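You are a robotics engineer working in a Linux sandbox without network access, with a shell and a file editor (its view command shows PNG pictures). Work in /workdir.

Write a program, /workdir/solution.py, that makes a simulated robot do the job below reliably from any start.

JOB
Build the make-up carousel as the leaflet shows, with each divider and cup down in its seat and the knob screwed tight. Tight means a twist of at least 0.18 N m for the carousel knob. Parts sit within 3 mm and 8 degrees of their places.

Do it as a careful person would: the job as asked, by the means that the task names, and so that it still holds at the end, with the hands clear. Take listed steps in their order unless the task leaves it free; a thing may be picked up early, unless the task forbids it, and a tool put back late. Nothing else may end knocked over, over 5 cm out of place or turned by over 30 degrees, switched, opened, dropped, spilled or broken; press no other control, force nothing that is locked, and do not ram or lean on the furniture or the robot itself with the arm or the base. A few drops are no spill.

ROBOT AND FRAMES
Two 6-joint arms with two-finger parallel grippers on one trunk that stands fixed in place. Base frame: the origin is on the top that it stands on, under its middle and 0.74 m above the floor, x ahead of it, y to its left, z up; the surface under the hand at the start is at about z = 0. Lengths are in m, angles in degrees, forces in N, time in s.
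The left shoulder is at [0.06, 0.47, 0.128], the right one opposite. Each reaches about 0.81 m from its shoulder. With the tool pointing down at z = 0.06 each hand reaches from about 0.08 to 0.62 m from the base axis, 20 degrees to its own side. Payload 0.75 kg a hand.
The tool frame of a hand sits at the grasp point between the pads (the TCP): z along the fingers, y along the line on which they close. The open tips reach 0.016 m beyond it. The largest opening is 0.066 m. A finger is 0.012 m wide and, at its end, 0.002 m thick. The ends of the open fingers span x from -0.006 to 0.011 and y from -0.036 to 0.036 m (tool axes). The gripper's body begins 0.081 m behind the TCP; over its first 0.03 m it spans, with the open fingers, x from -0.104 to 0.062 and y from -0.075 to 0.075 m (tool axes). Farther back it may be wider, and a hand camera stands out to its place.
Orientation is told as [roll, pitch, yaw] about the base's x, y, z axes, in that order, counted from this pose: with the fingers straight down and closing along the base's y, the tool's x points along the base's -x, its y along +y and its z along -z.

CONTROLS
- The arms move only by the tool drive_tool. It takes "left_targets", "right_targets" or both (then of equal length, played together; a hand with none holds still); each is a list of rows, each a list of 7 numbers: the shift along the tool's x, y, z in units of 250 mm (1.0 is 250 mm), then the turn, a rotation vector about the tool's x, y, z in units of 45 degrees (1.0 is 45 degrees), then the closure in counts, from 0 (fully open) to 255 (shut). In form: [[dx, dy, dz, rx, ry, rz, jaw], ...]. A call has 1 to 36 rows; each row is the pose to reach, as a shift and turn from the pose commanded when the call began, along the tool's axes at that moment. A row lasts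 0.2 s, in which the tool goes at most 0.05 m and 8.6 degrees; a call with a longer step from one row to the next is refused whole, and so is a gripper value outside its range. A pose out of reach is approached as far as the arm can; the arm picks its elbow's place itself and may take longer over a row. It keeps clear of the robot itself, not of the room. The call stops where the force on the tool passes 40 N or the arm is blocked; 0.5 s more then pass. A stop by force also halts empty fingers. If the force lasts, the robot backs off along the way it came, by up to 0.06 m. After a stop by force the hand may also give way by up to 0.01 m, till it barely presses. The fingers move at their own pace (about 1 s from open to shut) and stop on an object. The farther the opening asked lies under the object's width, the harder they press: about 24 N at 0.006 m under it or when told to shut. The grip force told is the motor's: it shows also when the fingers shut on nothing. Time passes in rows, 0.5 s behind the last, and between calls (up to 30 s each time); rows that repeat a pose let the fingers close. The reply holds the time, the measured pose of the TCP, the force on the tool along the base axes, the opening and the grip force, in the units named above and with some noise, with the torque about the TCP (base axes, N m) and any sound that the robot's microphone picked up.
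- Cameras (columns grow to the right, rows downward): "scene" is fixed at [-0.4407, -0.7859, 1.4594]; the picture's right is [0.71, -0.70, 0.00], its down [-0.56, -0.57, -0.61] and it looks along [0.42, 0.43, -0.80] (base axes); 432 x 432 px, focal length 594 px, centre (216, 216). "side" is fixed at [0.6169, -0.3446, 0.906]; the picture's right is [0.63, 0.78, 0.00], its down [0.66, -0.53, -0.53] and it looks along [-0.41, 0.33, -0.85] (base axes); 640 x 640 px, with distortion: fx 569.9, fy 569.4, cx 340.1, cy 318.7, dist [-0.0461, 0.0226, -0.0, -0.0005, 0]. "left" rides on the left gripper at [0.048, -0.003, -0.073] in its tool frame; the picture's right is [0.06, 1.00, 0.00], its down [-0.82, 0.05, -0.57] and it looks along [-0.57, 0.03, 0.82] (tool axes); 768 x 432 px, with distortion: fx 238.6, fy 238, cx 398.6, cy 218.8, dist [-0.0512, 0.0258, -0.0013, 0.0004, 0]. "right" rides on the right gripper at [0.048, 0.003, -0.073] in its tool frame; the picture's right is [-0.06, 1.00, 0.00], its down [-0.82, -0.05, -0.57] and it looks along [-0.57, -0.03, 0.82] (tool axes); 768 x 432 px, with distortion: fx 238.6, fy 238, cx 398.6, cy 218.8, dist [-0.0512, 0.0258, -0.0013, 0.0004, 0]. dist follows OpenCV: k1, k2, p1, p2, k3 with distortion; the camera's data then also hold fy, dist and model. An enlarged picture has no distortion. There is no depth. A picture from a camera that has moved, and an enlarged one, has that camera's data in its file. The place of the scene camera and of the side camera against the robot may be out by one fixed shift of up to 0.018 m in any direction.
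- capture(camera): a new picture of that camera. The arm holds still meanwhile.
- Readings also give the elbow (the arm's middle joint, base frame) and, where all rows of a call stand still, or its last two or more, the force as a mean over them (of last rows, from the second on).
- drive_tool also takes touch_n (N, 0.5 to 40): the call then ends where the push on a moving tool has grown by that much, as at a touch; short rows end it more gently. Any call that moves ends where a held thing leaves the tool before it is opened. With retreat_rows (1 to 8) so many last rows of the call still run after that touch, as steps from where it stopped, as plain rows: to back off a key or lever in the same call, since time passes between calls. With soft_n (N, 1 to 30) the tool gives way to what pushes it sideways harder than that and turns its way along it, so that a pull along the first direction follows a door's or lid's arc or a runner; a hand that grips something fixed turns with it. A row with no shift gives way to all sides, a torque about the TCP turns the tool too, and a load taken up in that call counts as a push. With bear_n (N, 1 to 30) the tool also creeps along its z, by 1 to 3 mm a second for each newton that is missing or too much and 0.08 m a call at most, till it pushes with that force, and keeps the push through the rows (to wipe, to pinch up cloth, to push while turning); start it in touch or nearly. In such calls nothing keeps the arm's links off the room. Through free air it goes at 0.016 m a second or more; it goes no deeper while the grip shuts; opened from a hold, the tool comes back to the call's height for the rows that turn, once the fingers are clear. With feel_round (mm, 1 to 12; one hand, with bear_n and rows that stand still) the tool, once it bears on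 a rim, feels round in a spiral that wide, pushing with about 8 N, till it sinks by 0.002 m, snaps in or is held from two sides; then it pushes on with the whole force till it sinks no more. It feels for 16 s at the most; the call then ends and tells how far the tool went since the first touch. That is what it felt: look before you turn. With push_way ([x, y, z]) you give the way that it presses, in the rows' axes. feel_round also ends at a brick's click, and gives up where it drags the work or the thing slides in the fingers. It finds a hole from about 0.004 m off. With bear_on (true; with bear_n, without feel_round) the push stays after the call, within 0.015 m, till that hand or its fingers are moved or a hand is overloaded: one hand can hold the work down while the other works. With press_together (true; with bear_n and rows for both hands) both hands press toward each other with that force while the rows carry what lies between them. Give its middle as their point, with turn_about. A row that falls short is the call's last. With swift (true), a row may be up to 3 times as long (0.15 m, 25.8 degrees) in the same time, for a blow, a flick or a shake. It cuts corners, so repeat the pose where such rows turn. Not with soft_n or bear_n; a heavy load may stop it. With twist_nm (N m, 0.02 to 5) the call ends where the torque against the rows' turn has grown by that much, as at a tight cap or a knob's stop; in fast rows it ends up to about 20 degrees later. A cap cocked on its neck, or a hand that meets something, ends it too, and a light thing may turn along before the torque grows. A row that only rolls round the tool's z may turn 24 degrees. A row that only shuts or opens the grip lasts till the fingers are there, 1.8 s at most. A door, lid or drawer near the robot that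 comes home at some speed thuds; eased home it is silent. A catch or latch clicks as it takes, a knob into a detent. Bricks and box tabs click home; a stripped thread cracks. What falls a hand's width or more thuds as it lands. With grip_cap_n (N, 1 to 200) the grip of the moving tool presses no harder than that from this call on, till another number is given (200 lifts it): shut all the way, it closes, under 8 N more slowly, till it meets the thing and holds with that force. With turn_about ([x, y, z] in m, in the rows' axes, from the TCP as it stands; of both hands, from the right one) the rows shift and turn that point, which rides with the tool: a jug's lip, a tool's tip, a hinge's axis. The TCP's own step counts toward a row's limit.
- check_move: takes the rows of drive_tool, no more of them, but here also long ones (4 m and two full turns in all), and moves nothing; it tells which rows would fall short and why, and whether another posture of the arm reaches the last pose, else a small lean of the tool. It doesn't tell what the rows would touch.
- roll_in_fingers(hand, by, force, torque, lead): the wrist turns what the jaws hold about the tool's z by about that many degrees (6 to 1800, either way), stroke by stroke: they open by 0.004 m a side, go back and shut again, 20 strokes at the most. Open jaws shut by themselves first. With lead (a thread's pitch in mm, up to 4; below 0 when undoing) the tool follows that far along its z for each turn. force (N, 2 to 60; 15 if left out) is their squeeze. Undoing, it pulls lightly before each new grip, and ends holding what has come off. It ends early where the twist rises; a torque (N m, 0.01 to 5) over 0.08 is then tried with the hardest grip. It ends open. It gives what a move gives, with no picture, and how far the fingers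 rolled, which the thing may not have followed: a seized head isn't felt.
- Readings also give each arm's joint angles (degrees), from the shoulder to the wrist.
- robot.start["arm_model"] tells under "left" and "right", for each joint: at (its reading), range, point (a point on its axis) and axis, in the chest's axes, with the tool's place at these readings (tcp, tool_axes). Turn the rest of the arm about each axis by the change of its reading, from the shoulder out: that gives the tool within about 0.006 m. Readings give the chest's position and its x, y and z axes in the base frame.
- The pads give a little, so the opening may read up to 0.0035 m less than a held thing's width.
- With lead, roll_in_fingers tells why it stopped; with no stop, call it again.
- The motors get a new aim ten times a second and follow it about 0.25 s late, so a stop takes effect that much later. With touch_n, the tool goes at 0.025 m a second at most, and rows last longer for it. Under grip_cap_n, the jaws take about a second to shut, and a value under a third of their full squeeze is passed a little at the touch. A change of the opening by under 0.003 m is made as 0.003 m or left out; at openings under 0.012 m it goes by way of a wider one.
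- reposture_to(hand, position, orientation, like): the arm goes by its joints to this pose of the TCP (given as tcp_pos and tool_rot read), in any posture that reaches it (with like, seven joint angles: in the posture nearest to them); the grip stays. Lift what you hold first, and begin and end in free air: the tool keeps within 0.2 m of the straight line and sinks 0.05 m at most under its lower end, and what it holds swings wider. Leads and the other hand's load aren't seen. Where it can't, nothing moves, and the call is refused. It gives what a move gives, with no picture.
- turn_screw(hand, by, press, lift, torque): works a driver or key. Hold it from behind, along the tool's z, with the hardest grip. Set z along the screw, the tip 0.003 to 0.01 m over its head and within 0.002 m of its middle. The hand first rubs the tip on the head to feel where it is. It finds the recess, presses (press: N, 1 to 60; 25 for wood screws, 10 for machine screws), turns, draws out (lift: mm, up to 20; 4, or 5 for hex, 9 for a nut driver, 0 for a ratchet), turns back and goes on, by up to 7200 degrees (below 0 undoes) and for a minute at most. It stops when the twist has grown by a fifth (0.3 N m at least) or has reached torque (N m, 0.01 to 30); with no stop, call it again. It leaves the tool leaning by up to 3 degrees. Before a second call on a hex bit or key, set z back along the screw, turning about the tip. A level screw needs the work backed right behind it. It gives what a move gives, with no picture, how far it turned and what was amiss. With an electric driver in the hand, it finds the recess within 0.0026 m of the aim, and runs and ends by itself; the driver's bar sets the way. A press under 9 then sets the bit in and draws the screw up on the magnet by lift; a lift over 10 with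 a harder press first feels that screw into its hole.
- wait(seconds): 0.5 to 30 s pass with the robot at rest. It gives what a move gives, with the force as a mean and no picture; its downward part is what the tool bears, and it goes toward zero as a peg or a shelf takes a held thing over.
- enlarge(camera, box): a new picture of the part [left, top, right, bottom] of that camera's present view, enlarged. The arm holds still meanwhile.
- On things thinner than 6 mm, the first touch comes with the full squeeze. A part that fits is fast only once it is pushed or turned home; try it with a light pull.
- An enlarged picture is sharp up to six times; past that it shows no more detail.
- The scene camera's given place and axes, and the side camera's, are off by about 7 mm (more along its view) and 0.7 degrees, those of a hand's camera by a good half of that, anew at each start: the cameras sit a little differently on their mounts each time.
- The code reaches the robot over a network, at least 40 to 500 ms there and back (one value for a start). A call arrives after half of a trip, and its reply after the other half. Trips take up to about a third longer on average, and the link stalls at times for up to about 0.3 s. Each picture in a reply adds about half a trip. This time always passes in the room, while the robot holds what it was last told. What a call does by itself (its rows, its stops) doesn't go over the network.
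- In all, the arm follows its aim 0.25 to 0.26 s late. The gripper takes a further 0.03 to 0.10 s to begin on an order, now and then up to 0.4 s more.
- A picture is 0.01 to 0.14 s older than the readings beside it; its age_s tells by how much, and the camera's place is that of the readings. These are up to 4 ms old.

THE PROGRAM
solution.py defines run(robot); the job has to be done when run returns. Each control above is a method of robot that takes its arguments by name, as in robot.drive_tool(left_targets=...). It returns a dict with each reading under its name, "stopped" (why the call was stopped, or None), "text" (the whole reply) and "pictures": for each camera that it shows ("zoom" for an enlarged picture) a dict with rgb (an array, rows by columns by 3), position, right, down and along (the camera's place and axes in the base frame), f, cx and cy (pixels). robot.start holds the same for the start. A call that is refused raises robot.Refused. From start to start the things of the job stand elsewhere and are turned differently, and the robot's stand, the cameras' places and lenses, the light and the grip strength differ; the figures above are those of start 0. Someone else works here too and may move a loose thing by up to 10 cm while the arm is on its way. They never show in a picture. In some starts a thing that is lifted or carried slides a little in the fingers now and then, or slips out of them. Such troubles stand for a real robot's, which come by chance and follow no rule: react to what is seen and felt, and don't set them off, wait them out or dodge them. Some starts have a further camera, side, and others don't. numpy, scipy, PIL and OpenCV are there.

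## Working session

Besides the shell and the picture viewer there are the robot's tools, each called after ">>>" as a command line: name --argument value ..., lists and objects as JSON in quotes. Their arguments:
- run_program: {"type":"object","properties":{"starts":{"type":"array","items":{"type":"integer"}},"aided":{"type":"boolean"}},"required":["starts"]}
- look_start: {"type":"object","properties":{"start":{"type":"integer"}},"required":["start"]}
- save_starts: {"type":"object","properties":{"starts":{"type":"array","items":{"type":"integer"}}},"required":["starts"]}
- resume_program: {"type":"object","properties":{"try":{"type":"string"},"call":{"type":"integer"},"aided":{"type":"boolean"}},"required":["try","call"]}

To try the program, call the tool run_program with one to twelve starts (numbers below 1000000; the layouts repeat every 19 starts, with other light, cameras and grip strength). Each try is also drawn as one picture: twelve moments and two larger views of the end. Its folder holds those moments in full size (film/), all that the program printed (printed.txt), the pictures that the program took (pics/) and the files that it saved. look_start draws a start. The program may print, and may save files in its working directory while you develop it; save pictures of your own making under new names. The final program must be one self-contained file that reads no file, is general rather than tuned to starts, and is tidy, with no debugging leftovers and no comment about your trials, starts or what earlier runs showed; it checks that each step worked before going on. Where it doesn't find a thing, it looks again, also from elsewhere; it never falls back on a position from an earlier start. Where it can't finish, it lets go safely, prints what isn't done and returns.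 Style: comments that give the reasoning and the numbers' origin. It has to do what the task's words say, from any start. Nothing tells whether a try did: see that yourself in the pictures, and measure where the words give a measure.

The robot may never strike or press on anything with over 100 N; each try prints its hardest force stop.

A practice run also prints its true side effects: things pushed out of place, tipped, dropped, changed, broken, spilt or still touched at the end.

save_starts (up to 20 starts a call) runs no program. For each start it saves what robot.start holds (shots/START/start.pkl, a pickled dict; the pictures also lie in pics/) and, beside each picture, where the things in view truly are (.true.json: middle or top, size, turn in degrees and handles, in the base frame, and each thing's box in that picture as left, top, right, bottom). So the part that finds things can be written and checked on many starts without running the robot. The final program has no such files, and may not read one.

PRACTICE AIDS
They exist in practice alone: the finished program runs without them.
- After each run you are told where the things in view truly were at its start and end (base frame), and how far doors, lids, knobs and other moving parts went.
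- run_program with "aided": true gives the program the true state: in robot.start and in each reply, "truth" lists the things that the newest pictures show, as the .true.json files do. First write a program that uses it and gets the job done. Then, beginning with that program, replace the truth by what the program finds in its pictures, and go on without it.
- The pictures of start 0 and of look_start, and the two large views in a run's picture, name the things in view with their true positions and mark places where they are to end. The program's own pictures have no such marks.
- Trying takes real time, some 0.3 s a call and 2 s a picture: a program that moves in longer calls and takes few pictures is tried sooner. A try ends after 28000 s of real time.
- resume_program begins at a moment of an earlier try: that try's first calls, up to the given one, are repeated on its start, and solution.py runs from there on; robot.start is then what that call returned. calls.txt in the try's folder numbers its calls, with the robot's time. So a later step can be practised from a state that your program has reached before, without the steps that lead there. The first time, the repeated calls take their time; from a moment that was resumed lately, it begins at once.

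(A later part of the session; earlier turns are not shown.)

```bash
cd /workdir; cat src/3_filter.py src/5_view.py
```

```text
# ---------------------------------------------------------------------------
# What is where: one Kalman filter over the arms' errors and all parts' poses
# ---------------------------------------------------------------------------

class Scene:
    """Holds the frames, six unknowns each, and their joint covariance."""

    def __init__(self):
        self.frames, self.parts, self.arms = [], [], []
        self.snags = []  # points at which a finger has met something unseen
        self.covariance = np.zeros((0, 0))

    def enlist(self, frame):
        self.frames.append(frame)
        self.covariance = np.pad(self.covariance, (0, 6))
        return slice(len(self.covariance) - 6, len(self.covariance))

    def known(self, but=()):
        return [part for part in self.parts if part.T is not None and part not in but]

    def relative(self, frame, other):
        """The pose of `other` in `frame`, and how the unknowns move it, in its own axes."""
        (A, moves_a), (B, moves_b) = frame.locate(), other.locate()
        return inv(A) @ B, adjoint(inv(B)) @ (moves_b - moves_a)

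    def expect(self, camera, part):
        T, H = self.relative(camera, part)
        return T, H @ self.covariance @ H.T

    def update(self, camera, part, T, A, b, limit=np.inf):
        """Takes in the equations A x = b of a fit at T, unless they surprise beyond `limit`."""
        expected, H = self.relative(camera, part)
        PH = self.covariance @ H.T
        damping = inv(np.eye(6) + A @ H @ PH)
        push = damping @ (b + A @ to_vector(inv(expected) @ T))
        if push @ H @ PH @ push > limit:
            return False
        step = PH @ push
        self.covariance -= PH @ damping @ A @ PH.T
        self.covariance = (self.covariance + self.covariance.T) / 2
        for frame in self.frames:
            if frame.T is not None:
                frame.nudge(step[frame.slots])
        return True


class Frame:
    """A pose T in a parent frame (None for the room), with its uncertainty in the scene."""

    def __init__(self, scene, parent, T, sigma):
        self.scene, self.slots = scene, scene.enlist(self)
        self.reset(parent, T, sigma)

    def reset(self, parent, T, sigma):
        """Forgets what was known of this frame."""
        self.parent, self.T, self.sigma = parent, T, sigma
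        self.scene.covariance[self.slots] = self.scene.covariance[:, self.slots] = 0
        self.loosen(sigma)

    def loosen(self, sigma):
        self.scene.covariance[self.slots, self.slots] += np.diag(sigma**2)

    def nudge(self, step):
        self.T = self.T @ from_vector(step)

    def place(self):
        """The pose in the room."""
        return self.T if self.parent is None else self.parent.place() @ self.T

    def locate(self):
        """The pose in the room, and the small motion that each unknown gives it."""
        if self.parent is None:
            T, moves = self.T, np.zeros((6, len(self.scene.covariance)))
        else:
            T, moves = self.parent.locate()
            T = T @ self.T
        moves[:, self.slots] = adjoint(T)
        return T, moves


class Joints(Frame):
    """The arm from shoulder to tool. Its unknowns are the offsets of the six joints' readings."""

    def __init__(self, scene, base, sigma):
        super().__init__(scene, base, IDENTITY, sigma)
        self.offsets = self.q = np.zeros(6)

    def set(self, q):
        self.q, self.T = q, forward(q + self.offsets)

    def nudge(self, step):
        self.offsets = self.offsets + step
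        self.set(self.q)

    def locate(self):
        base, moves = self.parent.locate()
        frames = joint_frames(self.q + self.offsets)
        moves[:, self.slots] = np.transpose([adjoint(base @ T)[:, 3 + 'xyz'.index(axis)]
                                             for T, axis in zip(frames, JOINT_AXES)])
        return base @ self.T, moves


class Part(Frame):
    """A part of the carousel. Its parent is the room, a tool, or the part that it sits on."""

    def __init__(self, scene, kind):
        self.kind, self.shape = kind, SHAPES[kind]
        super().__init__(scene, None, None, np.zeros(6))
        self.trust = 0  # the sum of the scores of its fits
        self.last_place = self.seat = None
        scene.parts.append(self)

    def loosen(self, sigma):
        """A round part's turn about its axis neither shows nor matters, so it stays as it is."""
        super().loosen(sigma if self.shape.symmetry else np.r_[sigma[:5], 0])

    def lose(self):
        self.trust, self.last_place = 0, self.middle()
        self.reset(None, None, np.zeros(6))

    def middle(self):
        return apply(self.place(), self.shape.middle)

    def hand_over(self, parent, sigma):
        """Keeps the part where it is, but ties it to another parent."""
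        self.reset(parent, inv(parent.place()) @ self.place() if parent else self.place(), sigma)


# ---------------------------------------------------------------------------
# Following and finding parts in a hand camera's picture
# ---------------------------------------------------------------------------

BOARD = 6.0        # thickness of the boards that most parts stand on
GOOD_FIT = 0.55    # a right fit has 0.7 to 0.95 of its samples on edges, a wrong one under 0.5
SURPRISE = 40      # chi-square (6 degrees of freedom) beyond which a part has moved
MOVED = spread(5, 5, 5, 5)
# Fixed random directions, to try a fit from several sides of an uncertain pose.
SCATTER = np.random.default_rng(0).normal(size=(24, 6))


def colour_mask(rgb, colour):
    """Grey, cream and wood lie on one line of hues; pink and green lie off it, gold beyond."""
    level = np.log(rgb + 6)
    yellow = level[..., 1] - level[..., 2]
    red = level[..., 0] - level[..., 1] - yellow / 2
    if colour == 'pink':
        return (red > 0.13) & (yellow < 0.3)
    if colour == 'green':
        return (red < -0.13) & (level[..., 1] > level[..., 0] + 0.05)
    if colour == 'gold':
        return yellow > 0.56
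    return (abs(red) < 0.13) & (yellow < (0.25 if colour == 'dark' else 0.36))


def resting(shape, T):
    """T moved so that the part lies on z = 0, with its middle over the origin."""
    x, y, _ = apply(T, shape.middle)
    return shift(-x, -y, -apply(T, shape.cloud)[:, 2].min()) @ T


@functools.cache
def rest_poses(kind):
    """The ways in which a part may lie: upright, leaning on a board's edge, or fallen over."""
    shape = SHAPES[kind]
    period = 360 // shape.symmetry if shape.symmetry else 1
    attitudes = [(0, 0, yaw) for yaw in range(0, period, 15)]
    if shape.radius < 30:
        attitudes += itertools.product(range(0, 360, 60), [15], range(0, period, 23))
    fallen = {'sleeve': (180, 90, 68), 'cup': (360, 90), 'knob': (360, 76), 'dish': (90, 180)}
    span, *tilts = fallen.get(kind, (0,))
    attitudes += itertools.product(range(0, span, 18), tilts, [0])
    poses = [turn('z', way * DEG) @ turn('y', tilt * DEG) @ turn('z', yaw * DEG)
             for way, tilt, yaw in attitudes]
    if kind == 'divider':
        poses += [turn('z', yaw * DEG) @ turn('x', 90 * DEG) for yaw in range(0, 180, 15)]
    return [resting(shape, T) for T in poses]


def in_work_area(points):
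    """The stretch of table before the robot and short of the leaflet, which shows parts too."""
    return (points[..., 0] > 0) & (points[..., 0] < 520) & (abs(points[..., 1]) < 560)


class View(Image):
    """A picture of an arm's camera. It must be used up before that arm moves on."""

    def __init__(self, arm, picture):
        super().__init__(picture)
        self.arm, self.scene, self.camera = arm, arm.scene, arm.camera
        self.masks = {}

    def unobstructed(self, points, own=None):
        """Which points show: in the picture, and behind no hand and no part but `own`."""
        free = self.inside(self.project(points)) & (points[:, 2] > 20)
        to_camera = inv(self.camera.place())
        rays = points / norm(points, axis=1)[:, None]
        for part in self.scene.known(but=[own]):
            T = to_camera @ part.place()
            middle = apply(T, part.shape.middle)
            near = free & (norm(np.cross(rays, middle), axis=1) < part.shape.reach)
            if near.any():
                free[near] = ~part.shape.hides(apply(inv(T), points[near]), inv(T)[:3, 3])
        for arm in self.scene.arms:
            T = inv(to_camera @ arm.tool.place())
            bodies = finger_bodies(arm.gap) if arm is self.arm else hand_bodies(arm.gap)
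            for body, offset in bodies:
                free &= ~body.hides(apply(T, points) - offset, T[:3, 3] - offset, grow=0.7)
        return free

    def visible(self, shape, T, own=None):
        samples, place = shape.samples(inv(T)[:3, 3]), self.camera.place() @ T
        if shape is SHAPES['divider'] and place[2, 3] < 20 and lean(place) < 30 * DEG:
            samples = samples[samples[:, 0, 2] > 10]  # the rails on its board hide the rest
        return samples[self.unobstructed(apply(T, samples[:, 0]), own)]

    def coverage(self, shape, T, own=None):
        """The share of the part's near side that nothing else hides."""
        return self.unobstructed(apply(T, shape.samples(inv(T)[:3, 3])[:, 0]), own).mean()

    def colour_share(self, shape, T):
        """How much of the part's visible surface has the part's colour."""
        eye, mask = inv(T)[:3, 3], self.mask(shape.colour)
        if shape.colour == 'cream':
            heights = apply(self.camera.place() @ T, shape.cloud)[:, 2]
            points = shape.cloud[heights > heights.max() - 4]
            mask = cv2.dilate(mask.astype(np.uint8), np.ones((5, 5)))
        else:
            points = 0.85 * shape.cloud[::1 + len(shape.cloud) // 120] + 0.15 * shape.middle
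            points = points[shape.hides(eye + 1.5 * (points - eye), eye, grow=0)]
        points = apply(T, points)
        points = points[self.unobstructed(points * (1 - 5 / norm(eye)))]
        columns, rows = self.project(points).round().astype(int).T
        return mask[rows, columns].sum() / (len(points) + 1)

    def mask(self, colour):
        if colour not in self.masks:
            self.masks[colour] = colour_mask(self.rgb, colour)
            if colour == 'cream':  # facing up, it has far more blue than table or wood round it
                blue = self.rgb[..., 2]
                half = int(np.clip(10 * self.f / self.camera.place()[2, 3], 10, 40))
                around = cv2.medianBlur(blue[::4, ::4].astype(np.uint8), 2 * half + 1)
                self.masks[colour] &= blue > 1.22 * cv2.resize(around, self.size) + 3
        return self.masks[colour]

    def scale(self, shape, T):
        """Pixels per mm at the part."""
        return self.f / max(apply(T, shape.middle)[2], 40)

    def refine(self, shape, T, expected, covariance, reach, own=None):
        """Fits from T, narrowing down from `reach` px. Gives a score (0..1) and the pose."""
        information = inv(covariance)
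        for reaches in [reach * 0.65**k for k in range(8) if reach * 0.65**k > 3.5], [3, 2], None:
            samples = self.visible(shape, T, own)
            if len(samples) < 20:
                return 0, T
            if reaches is not None:
                T = self.fit(samples, T, expected, information, reaches)
        # A few samples match by chance more easily than many.
        return self.support(samples, T) * len(samples) / (len(samples) + 8), T

    def match(self, part, expected, covariance):
        """The best fit of a part near its expected pose."""
        shape = part.shape
        samples = self.visible(shape, expected, part)
        if len(samples) < 20:
            return None, expected
        poses = [expected @ from_vector(v) for v in SCATTER @ np.linalg.cholesky(covariance).T]
        pixels = self.project(np.array([apply(T, samples[:, 0]) for T in poses]))
        doubt = np.sqrt(pixels.var(0).sum(1).mean())
        cell = int(np.clip(doubt / 5, 1, 6))
        slid = sorted((self.slide(samples, T, cell, min(2 * doubt, 14 * cell))
                       for T in [expected] + poses), key=lambda result: -result[0])
        fits = [self.refine(shape, T, expected, covariance, reach, part)
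                for T, reach in [(expected, min(2 + 2 * doubt, 10)), (slid[0][1], 3 + 3 * cell)]
                + [(T, 2 + 2 * cell) for _, T in slid[1:3]]]

        def merit(result):
            miss = to_vector(inv(expected) @ result[1])
            return result[0] - 0.002 * miss @ np.linalg.solve(covariance, miss)
        return max(fits, key=merit)

    def measure(self, part, T):
        """The equations of the fit at T, weakened for errors that all its samples share."""
        samples = self.visible(part.shape, T, part)
        A, b = self.equations(samples[:, 0], self.find_edges(samples, T, 2), T, 1)
        # The shapes are good to 0.15 mm. An error in size reads as one in distance.
        size = np.sqrt(samples[:, 0].var(0).sum())
        depth = inv(T)[:3, 3] * 0.1 / size
        shared = np.diag(np.r_[np.full(3, 0.15), np.full(3, 0.1 / size + 0.03 * DEG)]**2)
        shared[:3, :3] += np.outer(depth, depth)
        weaken = inv(np.eye(6) + A @ shared)
        return T, weaken @ A, weaken @ b

    def track(self, part):
        """Updates a known part. True: seen. False: not where it should be. None: out of sight."""
        expected, covariance = self.scene.expect(self.camera, part)
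        # A wider search, for a part that has slid, meets more false fits and so asks for more.
        for slack, enough in (spread(0.4, 0.4, 0.3, 0.3), GOOD_FIT), (MOVED, GOOD_FIT + 0.07):
            score, T = self.match(part, expected, covariance + np.diag(slack**2))
            if score is None:
                return None
            if score > enough:
                self.take(part, T, score)
                return True
        return False

    def take(self, part, T, score):
        self.measurement = self.measure(part, T)
        self.surprised = not self.scene.update(self.camera, part, *self.measurement, SURPRISE)
        if self.surprised:
            part.loosen(MOVED)
            self.scene.update(self.camera, part, *self.measurement)
        part.trust += score

    def seeds(self, shape, count):
        """Places in the room, at the part's height, that show its colour and edges all round."""
        camera = self.camera.place()
        pixels = np.mgrid[4:self.size[0]:4, 4:self.size[1]:4].reshape(2, -1).T
        rays = np.c_[(pixels - self.centre) / self.f, np.ones(len(pixels))]
        height = min(shape.height / 2, 20) + BOARD / 2
        depth = (camera[2, 3] - height) / np.maximum(-rays @ camera[2, :3], 0.3)
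        places = apply(camera, rays * depth[:, None])
        radius = shape.radius * self.f / depth

        def window_mean(layer, size):
            total = cv2.integral(layer.astype(np.float32))
            (x0, y0), (x1, y1) = (np.clip(pixels + side * size[:, None], 0, self.size).astype(int).T
                                  for side in (-1, 1))
            return (total[y1, x1] - total[y0, x1] - total[y1, x0] + total[y0, x0]) / (2 * size)**2

        edges = [window_mean(layer, 1.4 * radius) * radius for layer in self.directions]
        cornered = np.minimum(edges[:4], edges[4:]).max(0)
        coloured = window_mean(self.mask(shape.colour), 0.7 * radius)
        coloured *= 3 if shape.colour == 'cream' else 1  # only its narrow top face counts
        promise = coloured * np.minimum(cornered, 1.2) * (coloured > 0.25) * in_work_area(places)
        hopeful = np.flatnonzero(promise > 0.1)
        hopeful = hopeful[self.unobstructed((rays * depth[:, None])[hopeful])]
        found = []
        while len(hopeful) and len(found) < count:
            found.append(places[hopeful[promise[hopeful].argmax()]])
            hopeful = hopeful[norm(places[hopeful] - found[-1], axis=1) > shape.radius]
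        return found

    def search(self, kind):
        """The fits of a whole part lying in any way anywhere in the picture, best first."""
        shape, to_camera = SHAPES[kind], inv(self.camera.place())
        guesses = []
        for x, y, _ in self.seeds(shape, 3 if shape.radius > 50 else 20):
            here = []
            for rest in rest_poses(kind):
                T = to_camera @ shift(x, y, BOARD / 2) @ rest
                radius = shape.radius * self.scale(shape, T)
                cell = int(np.clip(round(radius / 14), 1, 10))
                here.append((*self.slide(shape.samples(inv(T)[:3, 3]), T, cell, 0.8 * radius), cell))
            guesses += sorted(here, key=lambda guess: -guess[0])[:3]

        def credit(T):
            return min(1, self.colour_share(shape, T) / 0.6) * min(1, self.coverage(shape, T) / 0.8)

        fits = []
        for _, T, cell in sorted(guesses, key=lambda guess: -guess[0] * credit(guess[1]))[:24]:
            score, T = self.refine(shape, T, T, np.diag(spread(8, 8, 8, 10)**2), 3 + 2.5 * cell)
            fits.append((score * credit(T), T))
        return sorted(fits, key=lambda fit: -fit[0])
```

```bash
cd /workdir; cat src/6_arm.py
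```

```text
# ---------------------------------------------------------------------------
# Moving an arm
# ---------------------------------------------------------------------------

# Within the joints' ranges, and away from a straight elbow or wrist, where control is poor.
JOINT_LOW = np.array([-170, -85, 20, -130, 14, -165]) * DEG
JOINT_HIGH = np.array([170, 78, 156, 130, 122, 165]) * DEG
ROW_SHIFT, ROW_TURN = 22.0, 4.5 * DEG  # under half a row's limit, leaving room for the lead
PEG_TOP = BOARD + 10                   # the pegs and rails on the boards
OVER_SMALL_PARTS = BOARD + 64
# How far each joint stays behind its aim for friction, measured in slow moves to and fro.
FRICTION = np.array([0.1, 0.5, 0.25, 0.1, 0.15, 0.1]) * DEG
TOUCH = 7.5  # N upward; going down through free air, friction alone reads up to 5 N
POLE = np.array([(45 * np.cos(a), 45 * np.sin(a), z)
                 for a in np.arange(-4, 5) * 22 * DEG for z in range(0, 420, 15)])


class Trouble(Exception):
    """A step went wrong in a way that calls for a fresh look and another go."""


def read_pose(reply, side):
    rotation = Rotation.from_euler('xyz', reply[side + '_tool_rot'], degrees=True).as_matrix()
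    return pose(1000 * np.array(reply[side + '_tcp_pos']), rotation) @ FINGERS_DOWN


def distance_between(A, B):
    """The shift and the turn from one pose to another, as two magnitudes."""
    v = to_vector(inv(A) @ B)
    return norm(v[:3]), norm(v[3:])


def margin(q):
    """How far the joints are from the nearest of their limits."""
    return min((q - JOINT_LOW).min(), (JOINT_HIGH - q).min())


class Arm:
    """One arm. Its joint angles q are those that the motors read; tool poses are the true ones."""

    def __init__(self, scene, robot, side):
        self.scene, self.robot, self.side = scene, robot, side
        self.shoulder = pose(SHOULDER[side])
        self.command = read_pose(robot.start, side)
        self.mount = inv(self.command) @ camera_pose(robot.start['pictures'][side])
        self.lens = robot.start['pictures'][side]
        # The errors to learn: the base's seat, the joints' zeros and the camera's mount, sized by
        # the robot's description, and a small rest that changes with the posture.
        self.base = Frame(scene, None, self.shoulder, spread(4, 1.5, 0.4, 0.1))
        self.joints = Joints(scene, self.base, np.array([1.3, 0.6, 0.6, 3.5, 1.2, 4]) * DEG)
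        self.tool = Frame(scene, self.joints, IDENTITY, spread(0.25, 0.25, 0.08, 0.08))
        self.camera = Frame(scene, self.tool, self.mount, spread(3.5, 3.5, 0.45, 0.45))
        self.jaw, self.held = 0, None
        self.read(robot.start)
        self.last_seen = self.wanted = self.q
        self.lead = self.bias = np.zeros(6)
        scene.arms.append(self)

    @property
    def q(self):
        return self.joints.q

    def read(self, reply):
        self.joints.set(inverse(inv(self.shoulder) @ read_pose(reply, self.side)))
        self.gap = 1000 * reply[self.side + '_finger_gap']

    def pose_at(self, q):
        return self.base.T @ forward(q + self.joints.offsets) @ self.tool.T

    def solve(self, T):
        return inverse(inv(self.base.T) @ T @ inv(self.tool.T)) - self.joints.offsets

    def heading(self, point):
        """The direction from the shoulder to a point."""
        return bearing(point - self.shoulder[:3, 3])

    def drive(self, aims, **options):
        """Sends tool poses, as the motors count them, as rows. True if they all ran."""
        for first in range(0, len(aims), 36):
            chunk = aims[first:first + 36]
            rows = [(to_vector(inv(self.command) @ T) / np.repeat([250, 45 * DEG], 3)).tolist()
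                    + [self.jaw] for T in chunk]
            self.reply = self.robot.drive_tool(**{self.side + '_targets': rows}, **options)
            self.command = chunk[-1]
            for arm in self.scene.arms:
                arm.read(self.reply)
            if self.reply['stopped'] or any('out of reach' in key for key in self.reply):
                self.command, self.wanted = read_pose(self.reply, self.side), self.q
                self.lead = self.bias = np.zeros(6)
                return False
        return True

    def follow(self, path, **options):
        """Goes through joint positions, leading each joint by its friction and its past error."""
        aims = []
        for q in path:
            far, wide = distance_between(forward(self.wanted), forward(q))
            count = int(max(far / ROW_SHIFT, wide / ROW_TURN, abs(q - self.wanted).max() / ROW_TURN))
            # The lead swings over gradually: a joint that hardly has to move must not be jerked.
            self.lead = np.clip(self.lead + 4 * (q - self.wanted), -FRICTION, FRICTION)
            aims += [self.shoulder @ forward(between + self.lead + self.bias)
                     for between in np.linspace(self.wanted, q, count + 2)[1:]]
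            self.wanted = q
        # After a long way the arm needs two more rows to come to rest.
        if not self.drive(aims + aims[-1:] * 2 * (len(aims) > 1), **options):
            raise Trouble(f'the {self.side} arm stopped: {self.reply["stopped"]}')
        if not self.touches():
            self.bias = np.clip(self.bias + 0.5 * (self.wanted - self.q), -1.5 * DEG, 1.5 * DEG)

    def error(self):
        """How far the load, or else the TCP, is from where it was sent."""
        point = self.held.T[:3, 3] if self.held else np.zeros(3)
        return apply(self.tool.place(), point) - apply(self.aim(), point)

    def touches(self):
        return self.reply[self.side + '_force'][2] > TOUCH

    def aim(self):
        """The tool pose that the arm was last sent to."""
        return self.pose_at(self.wanted)

    def line(self, T, start=None, step=15):
        """Joint positions on the straight way to the tool pose T."""
        start = self.aim() if start is None else start
        way = to_vector(inv(start) @ T)
        count = 1 + int(max(norm(way[:3]) / step, norm(way[3:]) / (3 * DEG)))
        return [self.solve(start @ from_vector(way * k / count)) for k in range(1, count + 1)]

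    def go(self, T):
        self.follow(self.line(T))

    def creep(self, T, step):
        """Goes down to T in short steps, each correcting the last. False at a touch."""
        for q in self.line(T, step=step):
            self.follow([q])
            if self.touches() or self.error()[2] > 6:
                return False
        return True

    def settle(self, T, within):
        """Corrects until the readings are within so many mm of T, sideways."""
        for _ in range(6):
            self.go(T)
            if norm(self.error()[:2]) < within:
                break

    def open_to(self, gap):
        """The fingers' counts run from 0 at the full opening to 255 when shut."""
        self.jaw = float(np.clip(255 * (1 - gap / OPEN), 0, 255))
        self.drive([self.command] * 2)

    def obstacles(self, but=(), other_hand=True):
        """Points on all that this hand must stay clear of."""
        points = [apply(part.place(), part.shape.cloud)
                  for part in self.scene.known(but=[self.held, *but])]
        for other in self.scene.arms:
            if other is not self and other_hand:
                points += [apply(other.tool.place(), body.corners + offset)
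                           for body, offset in hand_bodies(other.gap)]
        return np.vstack(points + self.scene.snags + [POLE])

    def clearance(self, T, points, gap, load=None, floor=PEG_TOP):
        """The least distance of the hand at T, and of its load, from points and surroundings.

        A lower floor than the pegs' tops counts for the fingers alone. The leaflet rises from
        x = 500 and leans away from the robot.
        """
        points = apply(inv(T), points)
        points = points[norm(points - [0, 0, -50], axis=1) < (240 if load else 160)]
        least = 40.0
        for body, offset in hand_bodies(gap):
            x, _, z = apply(T, body.corners + offset).T
            least = min(least, z.min() - (floor if offset.any() else max(floor, PEG_TOP)),
                        (510 + 0.4 * z - x).min(), body.distance(points - offset).min(initial=40))
        if load:
            hull = load.shape.hull
            least = min(least, apply(T @ load.T, hull.corners)[:, 2].min() - floor,
                        hull.distance(apply(inv(load.T), points)).min(initial=least))
        return least

    def raised(self, q, height):
        """The posture q with the tool lifted to `height`, drawn in as far as the reach asks."""
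        T = self.pose_at(q)
        T[2, 3] = max(T[2, 3], height)
        inward = self.shoulder[:2, 3] - T[:2, 3]
        while self.solve(T)[2] < min(q[2], 28 * DEG) - 1e-3:
            T[:2, 3] += 3 * inward / norm(inward)
        return self.solve(T)

    def travel(self, T):
        """Goes to T: up, across and down, no higher than it takes to pass 15 mm clear of all."""
        points, goal = self.obstacles(), self.solve(T)

        def room(q):
            return self.clearance(self.pose_at(q), points, self.gap, self.held)

        wanted = min(15, room(self.q) - 2, room(goal) - 2)
        lowest, best = min(self.aim()[2, 3], T[2, 3]), (-np.inf, None)
        if norm(self.aim()[:2, 3] - T[:2, 3]) > 40:  # small parts may have been moved unseen
            lowest = max(lowest, OVER_SMALL_PARTS + (TIP if self.held is None else 60))
        for height in lowest + np.arange(0, 260, 20):
            above_start, above_goal = self.raised(self.wanted, height), self.raised(goal, height)
            count = 2 + int(abs(above_goal - above_start).max() / (2.2 * DEG))
            across = list(np.linspace(above_start, above_goal, count))
            path = (self.line(self.pose_at(above_start)) + across[1:]
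                    + self.line(T, self.pose_at(above_goal)))
            # Only near its ends may the way be as narrow as it is there.
            spare = np.inf
            for k, q in enumerate(path):
                spare = min(spare, room(q) - min(15, wanted + 4 * min(k, len(path) - 1 - k)))
                if spare < best[0]:
                    break
            best = max(best, (spare, path), key=lambda option: option[0])
            if spare >= 0:
                break
        self.follow(best[1])

    def look(self, points=None):
        """A picture, enlarged to what it takes to show these points, or all above the fingers."""
        box = np.array([[96.0, 0], [700, 340]])
        if points is not None:
            seen = apply(inv(self.camera.place()), points)
            flat = seen[:, :2] / np.maximum(seen[:, 2:], 10)
            flat = flat * (1 + self.lens['dist'][0] * np.minimum((flat**2).sum(1), 1))[:, None]
            pixels = np.clip(flat * self.lens['f'] + [self.lens['cx'], self.lens['cy']],
                             0, [768, 432])
            # The picture comes back as 16 : 9, and sharp up to six times.
            rows = np.clip(max(np.ptp(pixels, axis=0) * [9 / 16, 1]) + 12, 80, 432)
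            half = np.array([8 / 9, 0.5]) * rows
            middle = np.clip((pixels.min(0) + pixels.max(0)) / 2, half, [768, 432] - half)
            box = np.array([middle - half, middle + half])
        reply = self.robot.enlarge(camera=self.side, box=box.round().astype(int).ravel().tolist())
        picture = reply['pictures']['zoom']
        self.arrive(inverse(inv(self.shoulder) @ camera_pose(picture) @ inv(self.mount)))
        return View(self, picture)

    def arrive(self, q):
        """Sets the posture of a picture. The unmodelled rest fades over some 25 degrees of it."""
        kept = np.exp(-norm(q - self.last_seen) / (25 * DEG))
        self.joints.set(q)
        self.last_seen = q
        self.tool.T = from_vector(kept * to_vector(self.tool.T))
        self.scene.covariance[self.tool.slots] *= kept
        self.scene.covariance[:, self.tool.slots] *= kept
        self.tool.loosen(self.tool.sigma * np.sqrt(1 - kept**2))

    def attitude(self, point, swing, tilt):
        """A tool orientation, swung from the direction to the point and tilted outward."""
        return turn('z', self.heading(point) + swing) @ turn('y', -tilt) @ FINGERS_DOWN

    def viewpoint(self, point, distance, swing=0.0, tilt=15 * DEG, floor=PEG_TOP):
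        """A free pose near the given one from which the point shows well clear of the fingers."""
        points = self.obstacles()
        # The part of the picture above the fingertips lies about 12 degrees off the tool's z.
        sight = np.array([-np.sin(12 * DEG), 0, np.cos(12 * DEG)])
        changes = itertools.product((0, 30, 60, 110), (0, 20, -20, 45, -45), (0, 10, -10, 20, 35))
        for farther, aside, flatter in sorted(changes, key=lambda c: c[0] + abs(c[1]) + abs(c[2])):
            T = self.attitude(point, swing + aside * DEG, tilt + flatter * DEG)
            T[:3, 3] = point - T[:3, :3] @ (sight * (distance + farther) + self.mount[:3, 3])
            if (margin(self.solve(T)) > 0
                    and self.clearance(T, points, self.gap, self.held, floor) > 18):
                return T
        return None
```

```bash
cd /workdir; cat src/8_build.py src/9_run.py
```

```text
# ---------------------------------------------------------------------------
# Picking parts up and seating them
# ---------------------------------------------------------------------------

# Where a part is held: its width there, the height on its axis, and how far the tips go past that.
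GRIPS = {'ring': (42, 5.3, 1), 'turntable': (12, 115, 4), 'sleeve': (22, 25, 4),
         'divider': (4, 48, 5), 'cup tray': (22, 12, 3), 'cup': (32, 35, 4), 'dish': (22, 10.5, 3),
         'knob': (30, 23, 10)}
SPARE = 12.0   # by how much the fingers open wider than the part
BACK = 45.0    # the straight stretch before and after a grip
IN_HAND = spread(1, 0.7, 2, 2)
STUD_TIP, POST_END = 146.0, 133.0  # on the turntable


def grip_pose(kind, tilt):
    """The tool's pose in the part's frame, leaning by `tilt` toward the part's -x."""
    _, height, past = GRIPS[kind]
    return shift(z=height) @ turn('y', -tilt) @ FINGERS_DOWN @ shift(z=past - TIP)


def symmetries(shape):
    """The turns that leave a part as it was. Plain cream parts also go in upside down."""
    count = shape.symmetry or 24
    turns = [turn('z', 2 * np.pi * k / count) for k in range(count)]
    over = shift(z=shape.height) @ turn('x', np.pi)
    return turns + [over @ T for T in turns if shape.colour == 'cream']


class Seat:
    """A place T on a parent part.

    Higher than `free` above it, the part can go sideways; from `entry` down it is a close fit.
    """

    def __init__(self, parent, T, free, entry):
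        self.parent, self.T, self.free, self.entry = parent, T, free, entry
        self.part = None

    def place(self):
        return self.parent.place() @ self.T

    def miss(self, part):
        """Where the part's middle is against its place, and how far its axis leans."""
        T = inv(self.place()) @ part.place()
        return apply(T, part.shape.middle) - part.shape.middle, min(lean(T), np.pi - lean(T))


class Fitter(Bench):
    """Puts parts in their seats."""

    def ease(self, arm, poses, points, gap, floor=PEG_TOP):
        """How comfortable these tool poses are: up to about 2, and below 0 if they won't do."""
        joints = [arm.solve(T) for T in poses]
        reach = min(margin(q) for q in joints) / DEG
        if reach < 1.5:
            return -1
        room = min(arm.clearance(T, points, gap, floor=floor) for T in poses)
        if room < 1.5:
            return -1
        twist = abs(joints[0][3]) + abs(joints[0][5]) / 2
        return max(0, min(room, 10) / 10 + min(reach, 14) / 14 - 0.2 * twist)

    def best_pick(self, arm, part, grip):
        """The easiest of the like grips on a part: its ease, and the tool's pose on the part."""
        points, gap = arm.obstacles(other_hand=False), GRIPS[part.kind][0] + SPARE
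        ground = apply(part.place(), part.shape.cloud)[:, 2].min()
        options = []
        for hold in (like @ grip for like in symmetries(part.shape)):
            T = part.place() @ hold
            ease = self.ease(arm, [T, T @ shift(z=-BACK), shift(z=BACK) @ T], points, gap, ground - 1)
            options.append((ease - abs(T[2, 1]), hold))
        return max(options, key=lambda option: option[0])

    def best_seat(self, arm, part, grip, seats):
        """The easiest way to seat a part held by `grip`: its ease, the seat and the part's turn."""
        points, gap = arm.obstacles([part], other_hand=False), GRIPS[part.kind][0] + SPARE
        options = []
        for seat, like in itertools.product(seats, symmetries(part.shape)):
            T = seat.place() @ like @ grip
            poses = [T, T @ shift(z=-BACK), shift(z=seat.free + 15) @ T]
            options.append((self.ease(arm, poses, points, gap, floor=0), seat, like))
        return max(options, key=lambda option: option[0])

    def plan(self, parts, seats):
        """The arm, part and grip that suit best both where the part lies and where it goes."""
        best = 0, None
        tilts = sorted(range(-60, 61, 10), key=lambda tilt: abs(tilt - 22))
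        for tilt, arm in itertools.product(tilts, self.scene.arms):
            grip, weight = grip_pose(parts[0].kind, tilt * DEG), 1 - abs(tilt - 22) / 120
            seating = None
            for part in parts:
                picking, hold = self.best_pick(arm, part, grip)
                if picking * weight > best[0]:
                    seating = seating or self.best_seat(arm, part, grip, seats)
                    best = max(best, (min(picking, seating[0]) * weight, (arm, part, hold)),
                               key=lambda option: option[0])
        return best[1]

    def observe(self, arm, parts):
        view = arm.look(self.outline(arm.camera, parts))
        return [view.track(part) for part in parts]

    def grasp(self, arm, part, hold):
        """Comes in along the fingers, looking as it goes, and shuts them on the part."""
        width = GRIPS[part.kind][0]
        self.park(self.other(arm))
        arm.open_to(width + SPARE)
        arm.travel(part.place() @ hold @ shift(z=-BACK))
        for back in 22, 0:
            if not self.observe(arm, [part])[0]:
                part.lose()
                raise Trouble(f'the {part.kind} has been moved')
            if not arm.creep(part.place() @ hold @ shift(z=-back), 8 if back else 3):
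                self.scene.snags += [apply(arm.tool.place(), (x, side * (arm.gap / 2 + y), TIP))
                                     for x in (-8, 0, 8) for y in (-2, 6) for side in (1, -1)]
                raise Trouble(f'something is in the way of the grip on the {part.kind}')
        self.observe(arm, [part])
        arm.settle(part.place() @ hold, 1)
        arm.open_to(0)
        if not width - 4.5 < arm.gap < width + 2:
            raise Trouble(f'the fingers missed the {part.kind}')
        part.hand_over(arm.tool, IN_HAND)

    def fetch(self, arm, part, hold):
        self.grasp(arm, part, hold)
        arm.held, self.scene.snags = part, []
        arm.go(shift(z=BACK) @ arm.aim())
        self.observe(arm, [part])

    def watch(self, arm):
        """Takes the free hand's camera to where it sees the whole carousel from the side."""
        T = arm.viewpoint(apply(self.foot.place(), [0, 0, 90]), 310, tilt=35 * DEG)
        if T is not None and distance_between(T, arm.tool.place())[0] > 20:
            arm.travel(T)

    def check(self, part, seat):
        """Both cameras look at a part and at what it goes on."""
        supports = [self.turntable, self.tray] if seat.parent is self.tray else [seat.parent]
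        supports[0].loosen(spread(0.4, 0.05, 0.2, 2))  # the foot slides, the turntable spins
        for loose in supports[1:] + [part]:
            loose.loosen(spread(0.2, 0.2, 0.4, 0.7))
        return [self.observe(arm, supports + [part]) for arm in self.scene.arms]

    def insert(self, arm, part, seat, like):
        def goal(height):
            return seat.place() @ shift(z=height) @ like @ inv(part.T)

        arm.travel(goal(seat.free + 20))
        self.watch(self.other(arm))
        self.check(part, seat)
        arm.creep(goal(seat.free + 5), 4)
        for _ in range(4):
            self.check(part, seat)
            arm.creep(goal(seat.entry + 4), 4)
            arm.settle(goal(seat.entry + 3.5), 0.6)
            if arm.creep(goal(seat.entry - 6), 2):
                self.check(part, seat)
                arm.creep(goal(min(4, seat.entry - 7)), 8)
                arm.creep(goal(-4), 1.5)
            self.check(part, seat)
            if seat.miss(part)[0][2] < 3.5:
                return
            arm.go(goal(seat.entry + 12))
        raise Trouble(f'the {part.kind} does not go in')

    def release(self, arm, part, parent):
        part.hand_over(parent, IN_HAND)
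        arm.held = None
        arm.open_to(GRIPS[part.kind][0] + SPARE)
        arm.go(arm.aim() @ shift(z=-BACK))

    def mount(self, kind, seats):
        self.survey()
        plan = self.plan([part for part in self.kit[kind] if part.seat is None], seats)
        if plan is None:
            raise Trouble(f'no way to seat a {kind}')
        arm, part, hold = plan
        self.fetch(arm, part, hold)
        _, seat, like = self.best_seat(arm, part, inv(part.T), seats)
        self.insert(arm, part, seat, like)
        self.release(arm, part, seat.parent)
        self.check(part, seat)
        seat.part, part.seat = part, seat

    def spin(self, angle):
        """Turns the turntable by its post."""
        turntable, options = self.turntable, []
        way = [turn('z', part) for part in np.linspace(0, angle, 20)]
        for arm in self.scene.arms:
            points = arm.obstacles(other_hand=False)
            for tilt, like in itertools.product((10, 20, 30), symmetries(turntable.shape)):
                hold = like @ grip_pose('turntable', tilt * DEG)
                poses = [turntable.place() @ T @ hold @ shift(z=-back)
                         for T in (way[0], way[10], way[-1]) for back in (0, BACK)]
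                if np.ptp([arm.solve(T)[5] for T in poses]) < np.pi:
                    options.append((self.ease(arm, poses[:1] + poses[1::2], points, 24), arm, hold))
        _, arm, hold = max(options, key=lambda option: option[0])
        self.grasp(arm, turntable, hold)
        start = turntable.place()
        arm.follow([arm.solve(start @ T @ inv(start) @ arm.aim()) for T in way])
        self.release(arm, turntable, self.foot)
        self.observe(arm, [turntable])


# ---------------------------------------------------------------------------
# The leaflet's steps
# ---------------------------------------------------------------------------

class Job(Fitter):
    def __init__(self, robot):
        super().__init__(robot)

        def on_post(z):
            return [Seat(self.turntable, shift(z=z), STUD_TIP - z, POST_END - z)]

        quarters = symmetries(self.turntable.shape)
        self.steps = [
            ('ring', [Seat(self.foot, shift(z=16), 35, 35)]),
            ('turntable', [Seat(self.foot, shift(z=25), 26, 26)]),
            ('sleeve', on_post(30)),
            ('divider', [Seat(self.turntable, T @ shift(48.5, 0, FLOOR), 27, 11) for T in quarters]),
            ('cup tray', on_post(64)),
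            ('sleeve', on_post(84)),
            ('cup', [Seat(self.tray, T @ shift(SEAT, SEAT, FLOOR), 10, 10) for T in quarters]),
            ('dish', on_post(118))]

    def present(self, slots):
        """The post bars the way to the far slots, so a free one is turned toward the dividers."""
        divider = next(part for part in self.kit['divider'] if part.seat is None)
        for _ in range(3):
            centre = self.turntable.place()[:3, 3]
            toward = self.nearer(divider.middle()).heading(centre) + np.pi
            angle = min(((toward - bearing(slot.place()[:3, 3] - centre) + np.pi) % (2 * np.pi) - np.pi
                         for slot in slots), key=abs)
            if abs(angle) < 52 * DEG:
                return
            self.spin(np.clip(angle + np.sign(angle) * 45 * DEG, -90 * DEG, 90 * DEG))

    def recover(self):
        for arm in self.scene.arms:
            if arm.held:
                raise RuntimeError('holding')
            if arm.tool.place()[2, 3] < 200:
                arm.go(arm.aim() @ shift(z=-BACK))

    def build(self):
        for kind, seats in self.steps:
            troubles = 0
            while free := [seat for seat in seats if seat.part is None]:
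                try:
                    if kind == 'divider':
                        self.present(free)
                    self.mount(kind, free)
                except Trouble:
                    troubles += 1
                    if troubles > 3:
                        raise
                    self.recover()


def run(robot):
    job = Job(robot)
    job.park(job.right)
    job.calibrate(job.left, job.turntable)
    job.park(job.left)
    job.calibrate(job.right, job.tray)
    job.survey()
    job.build()
```

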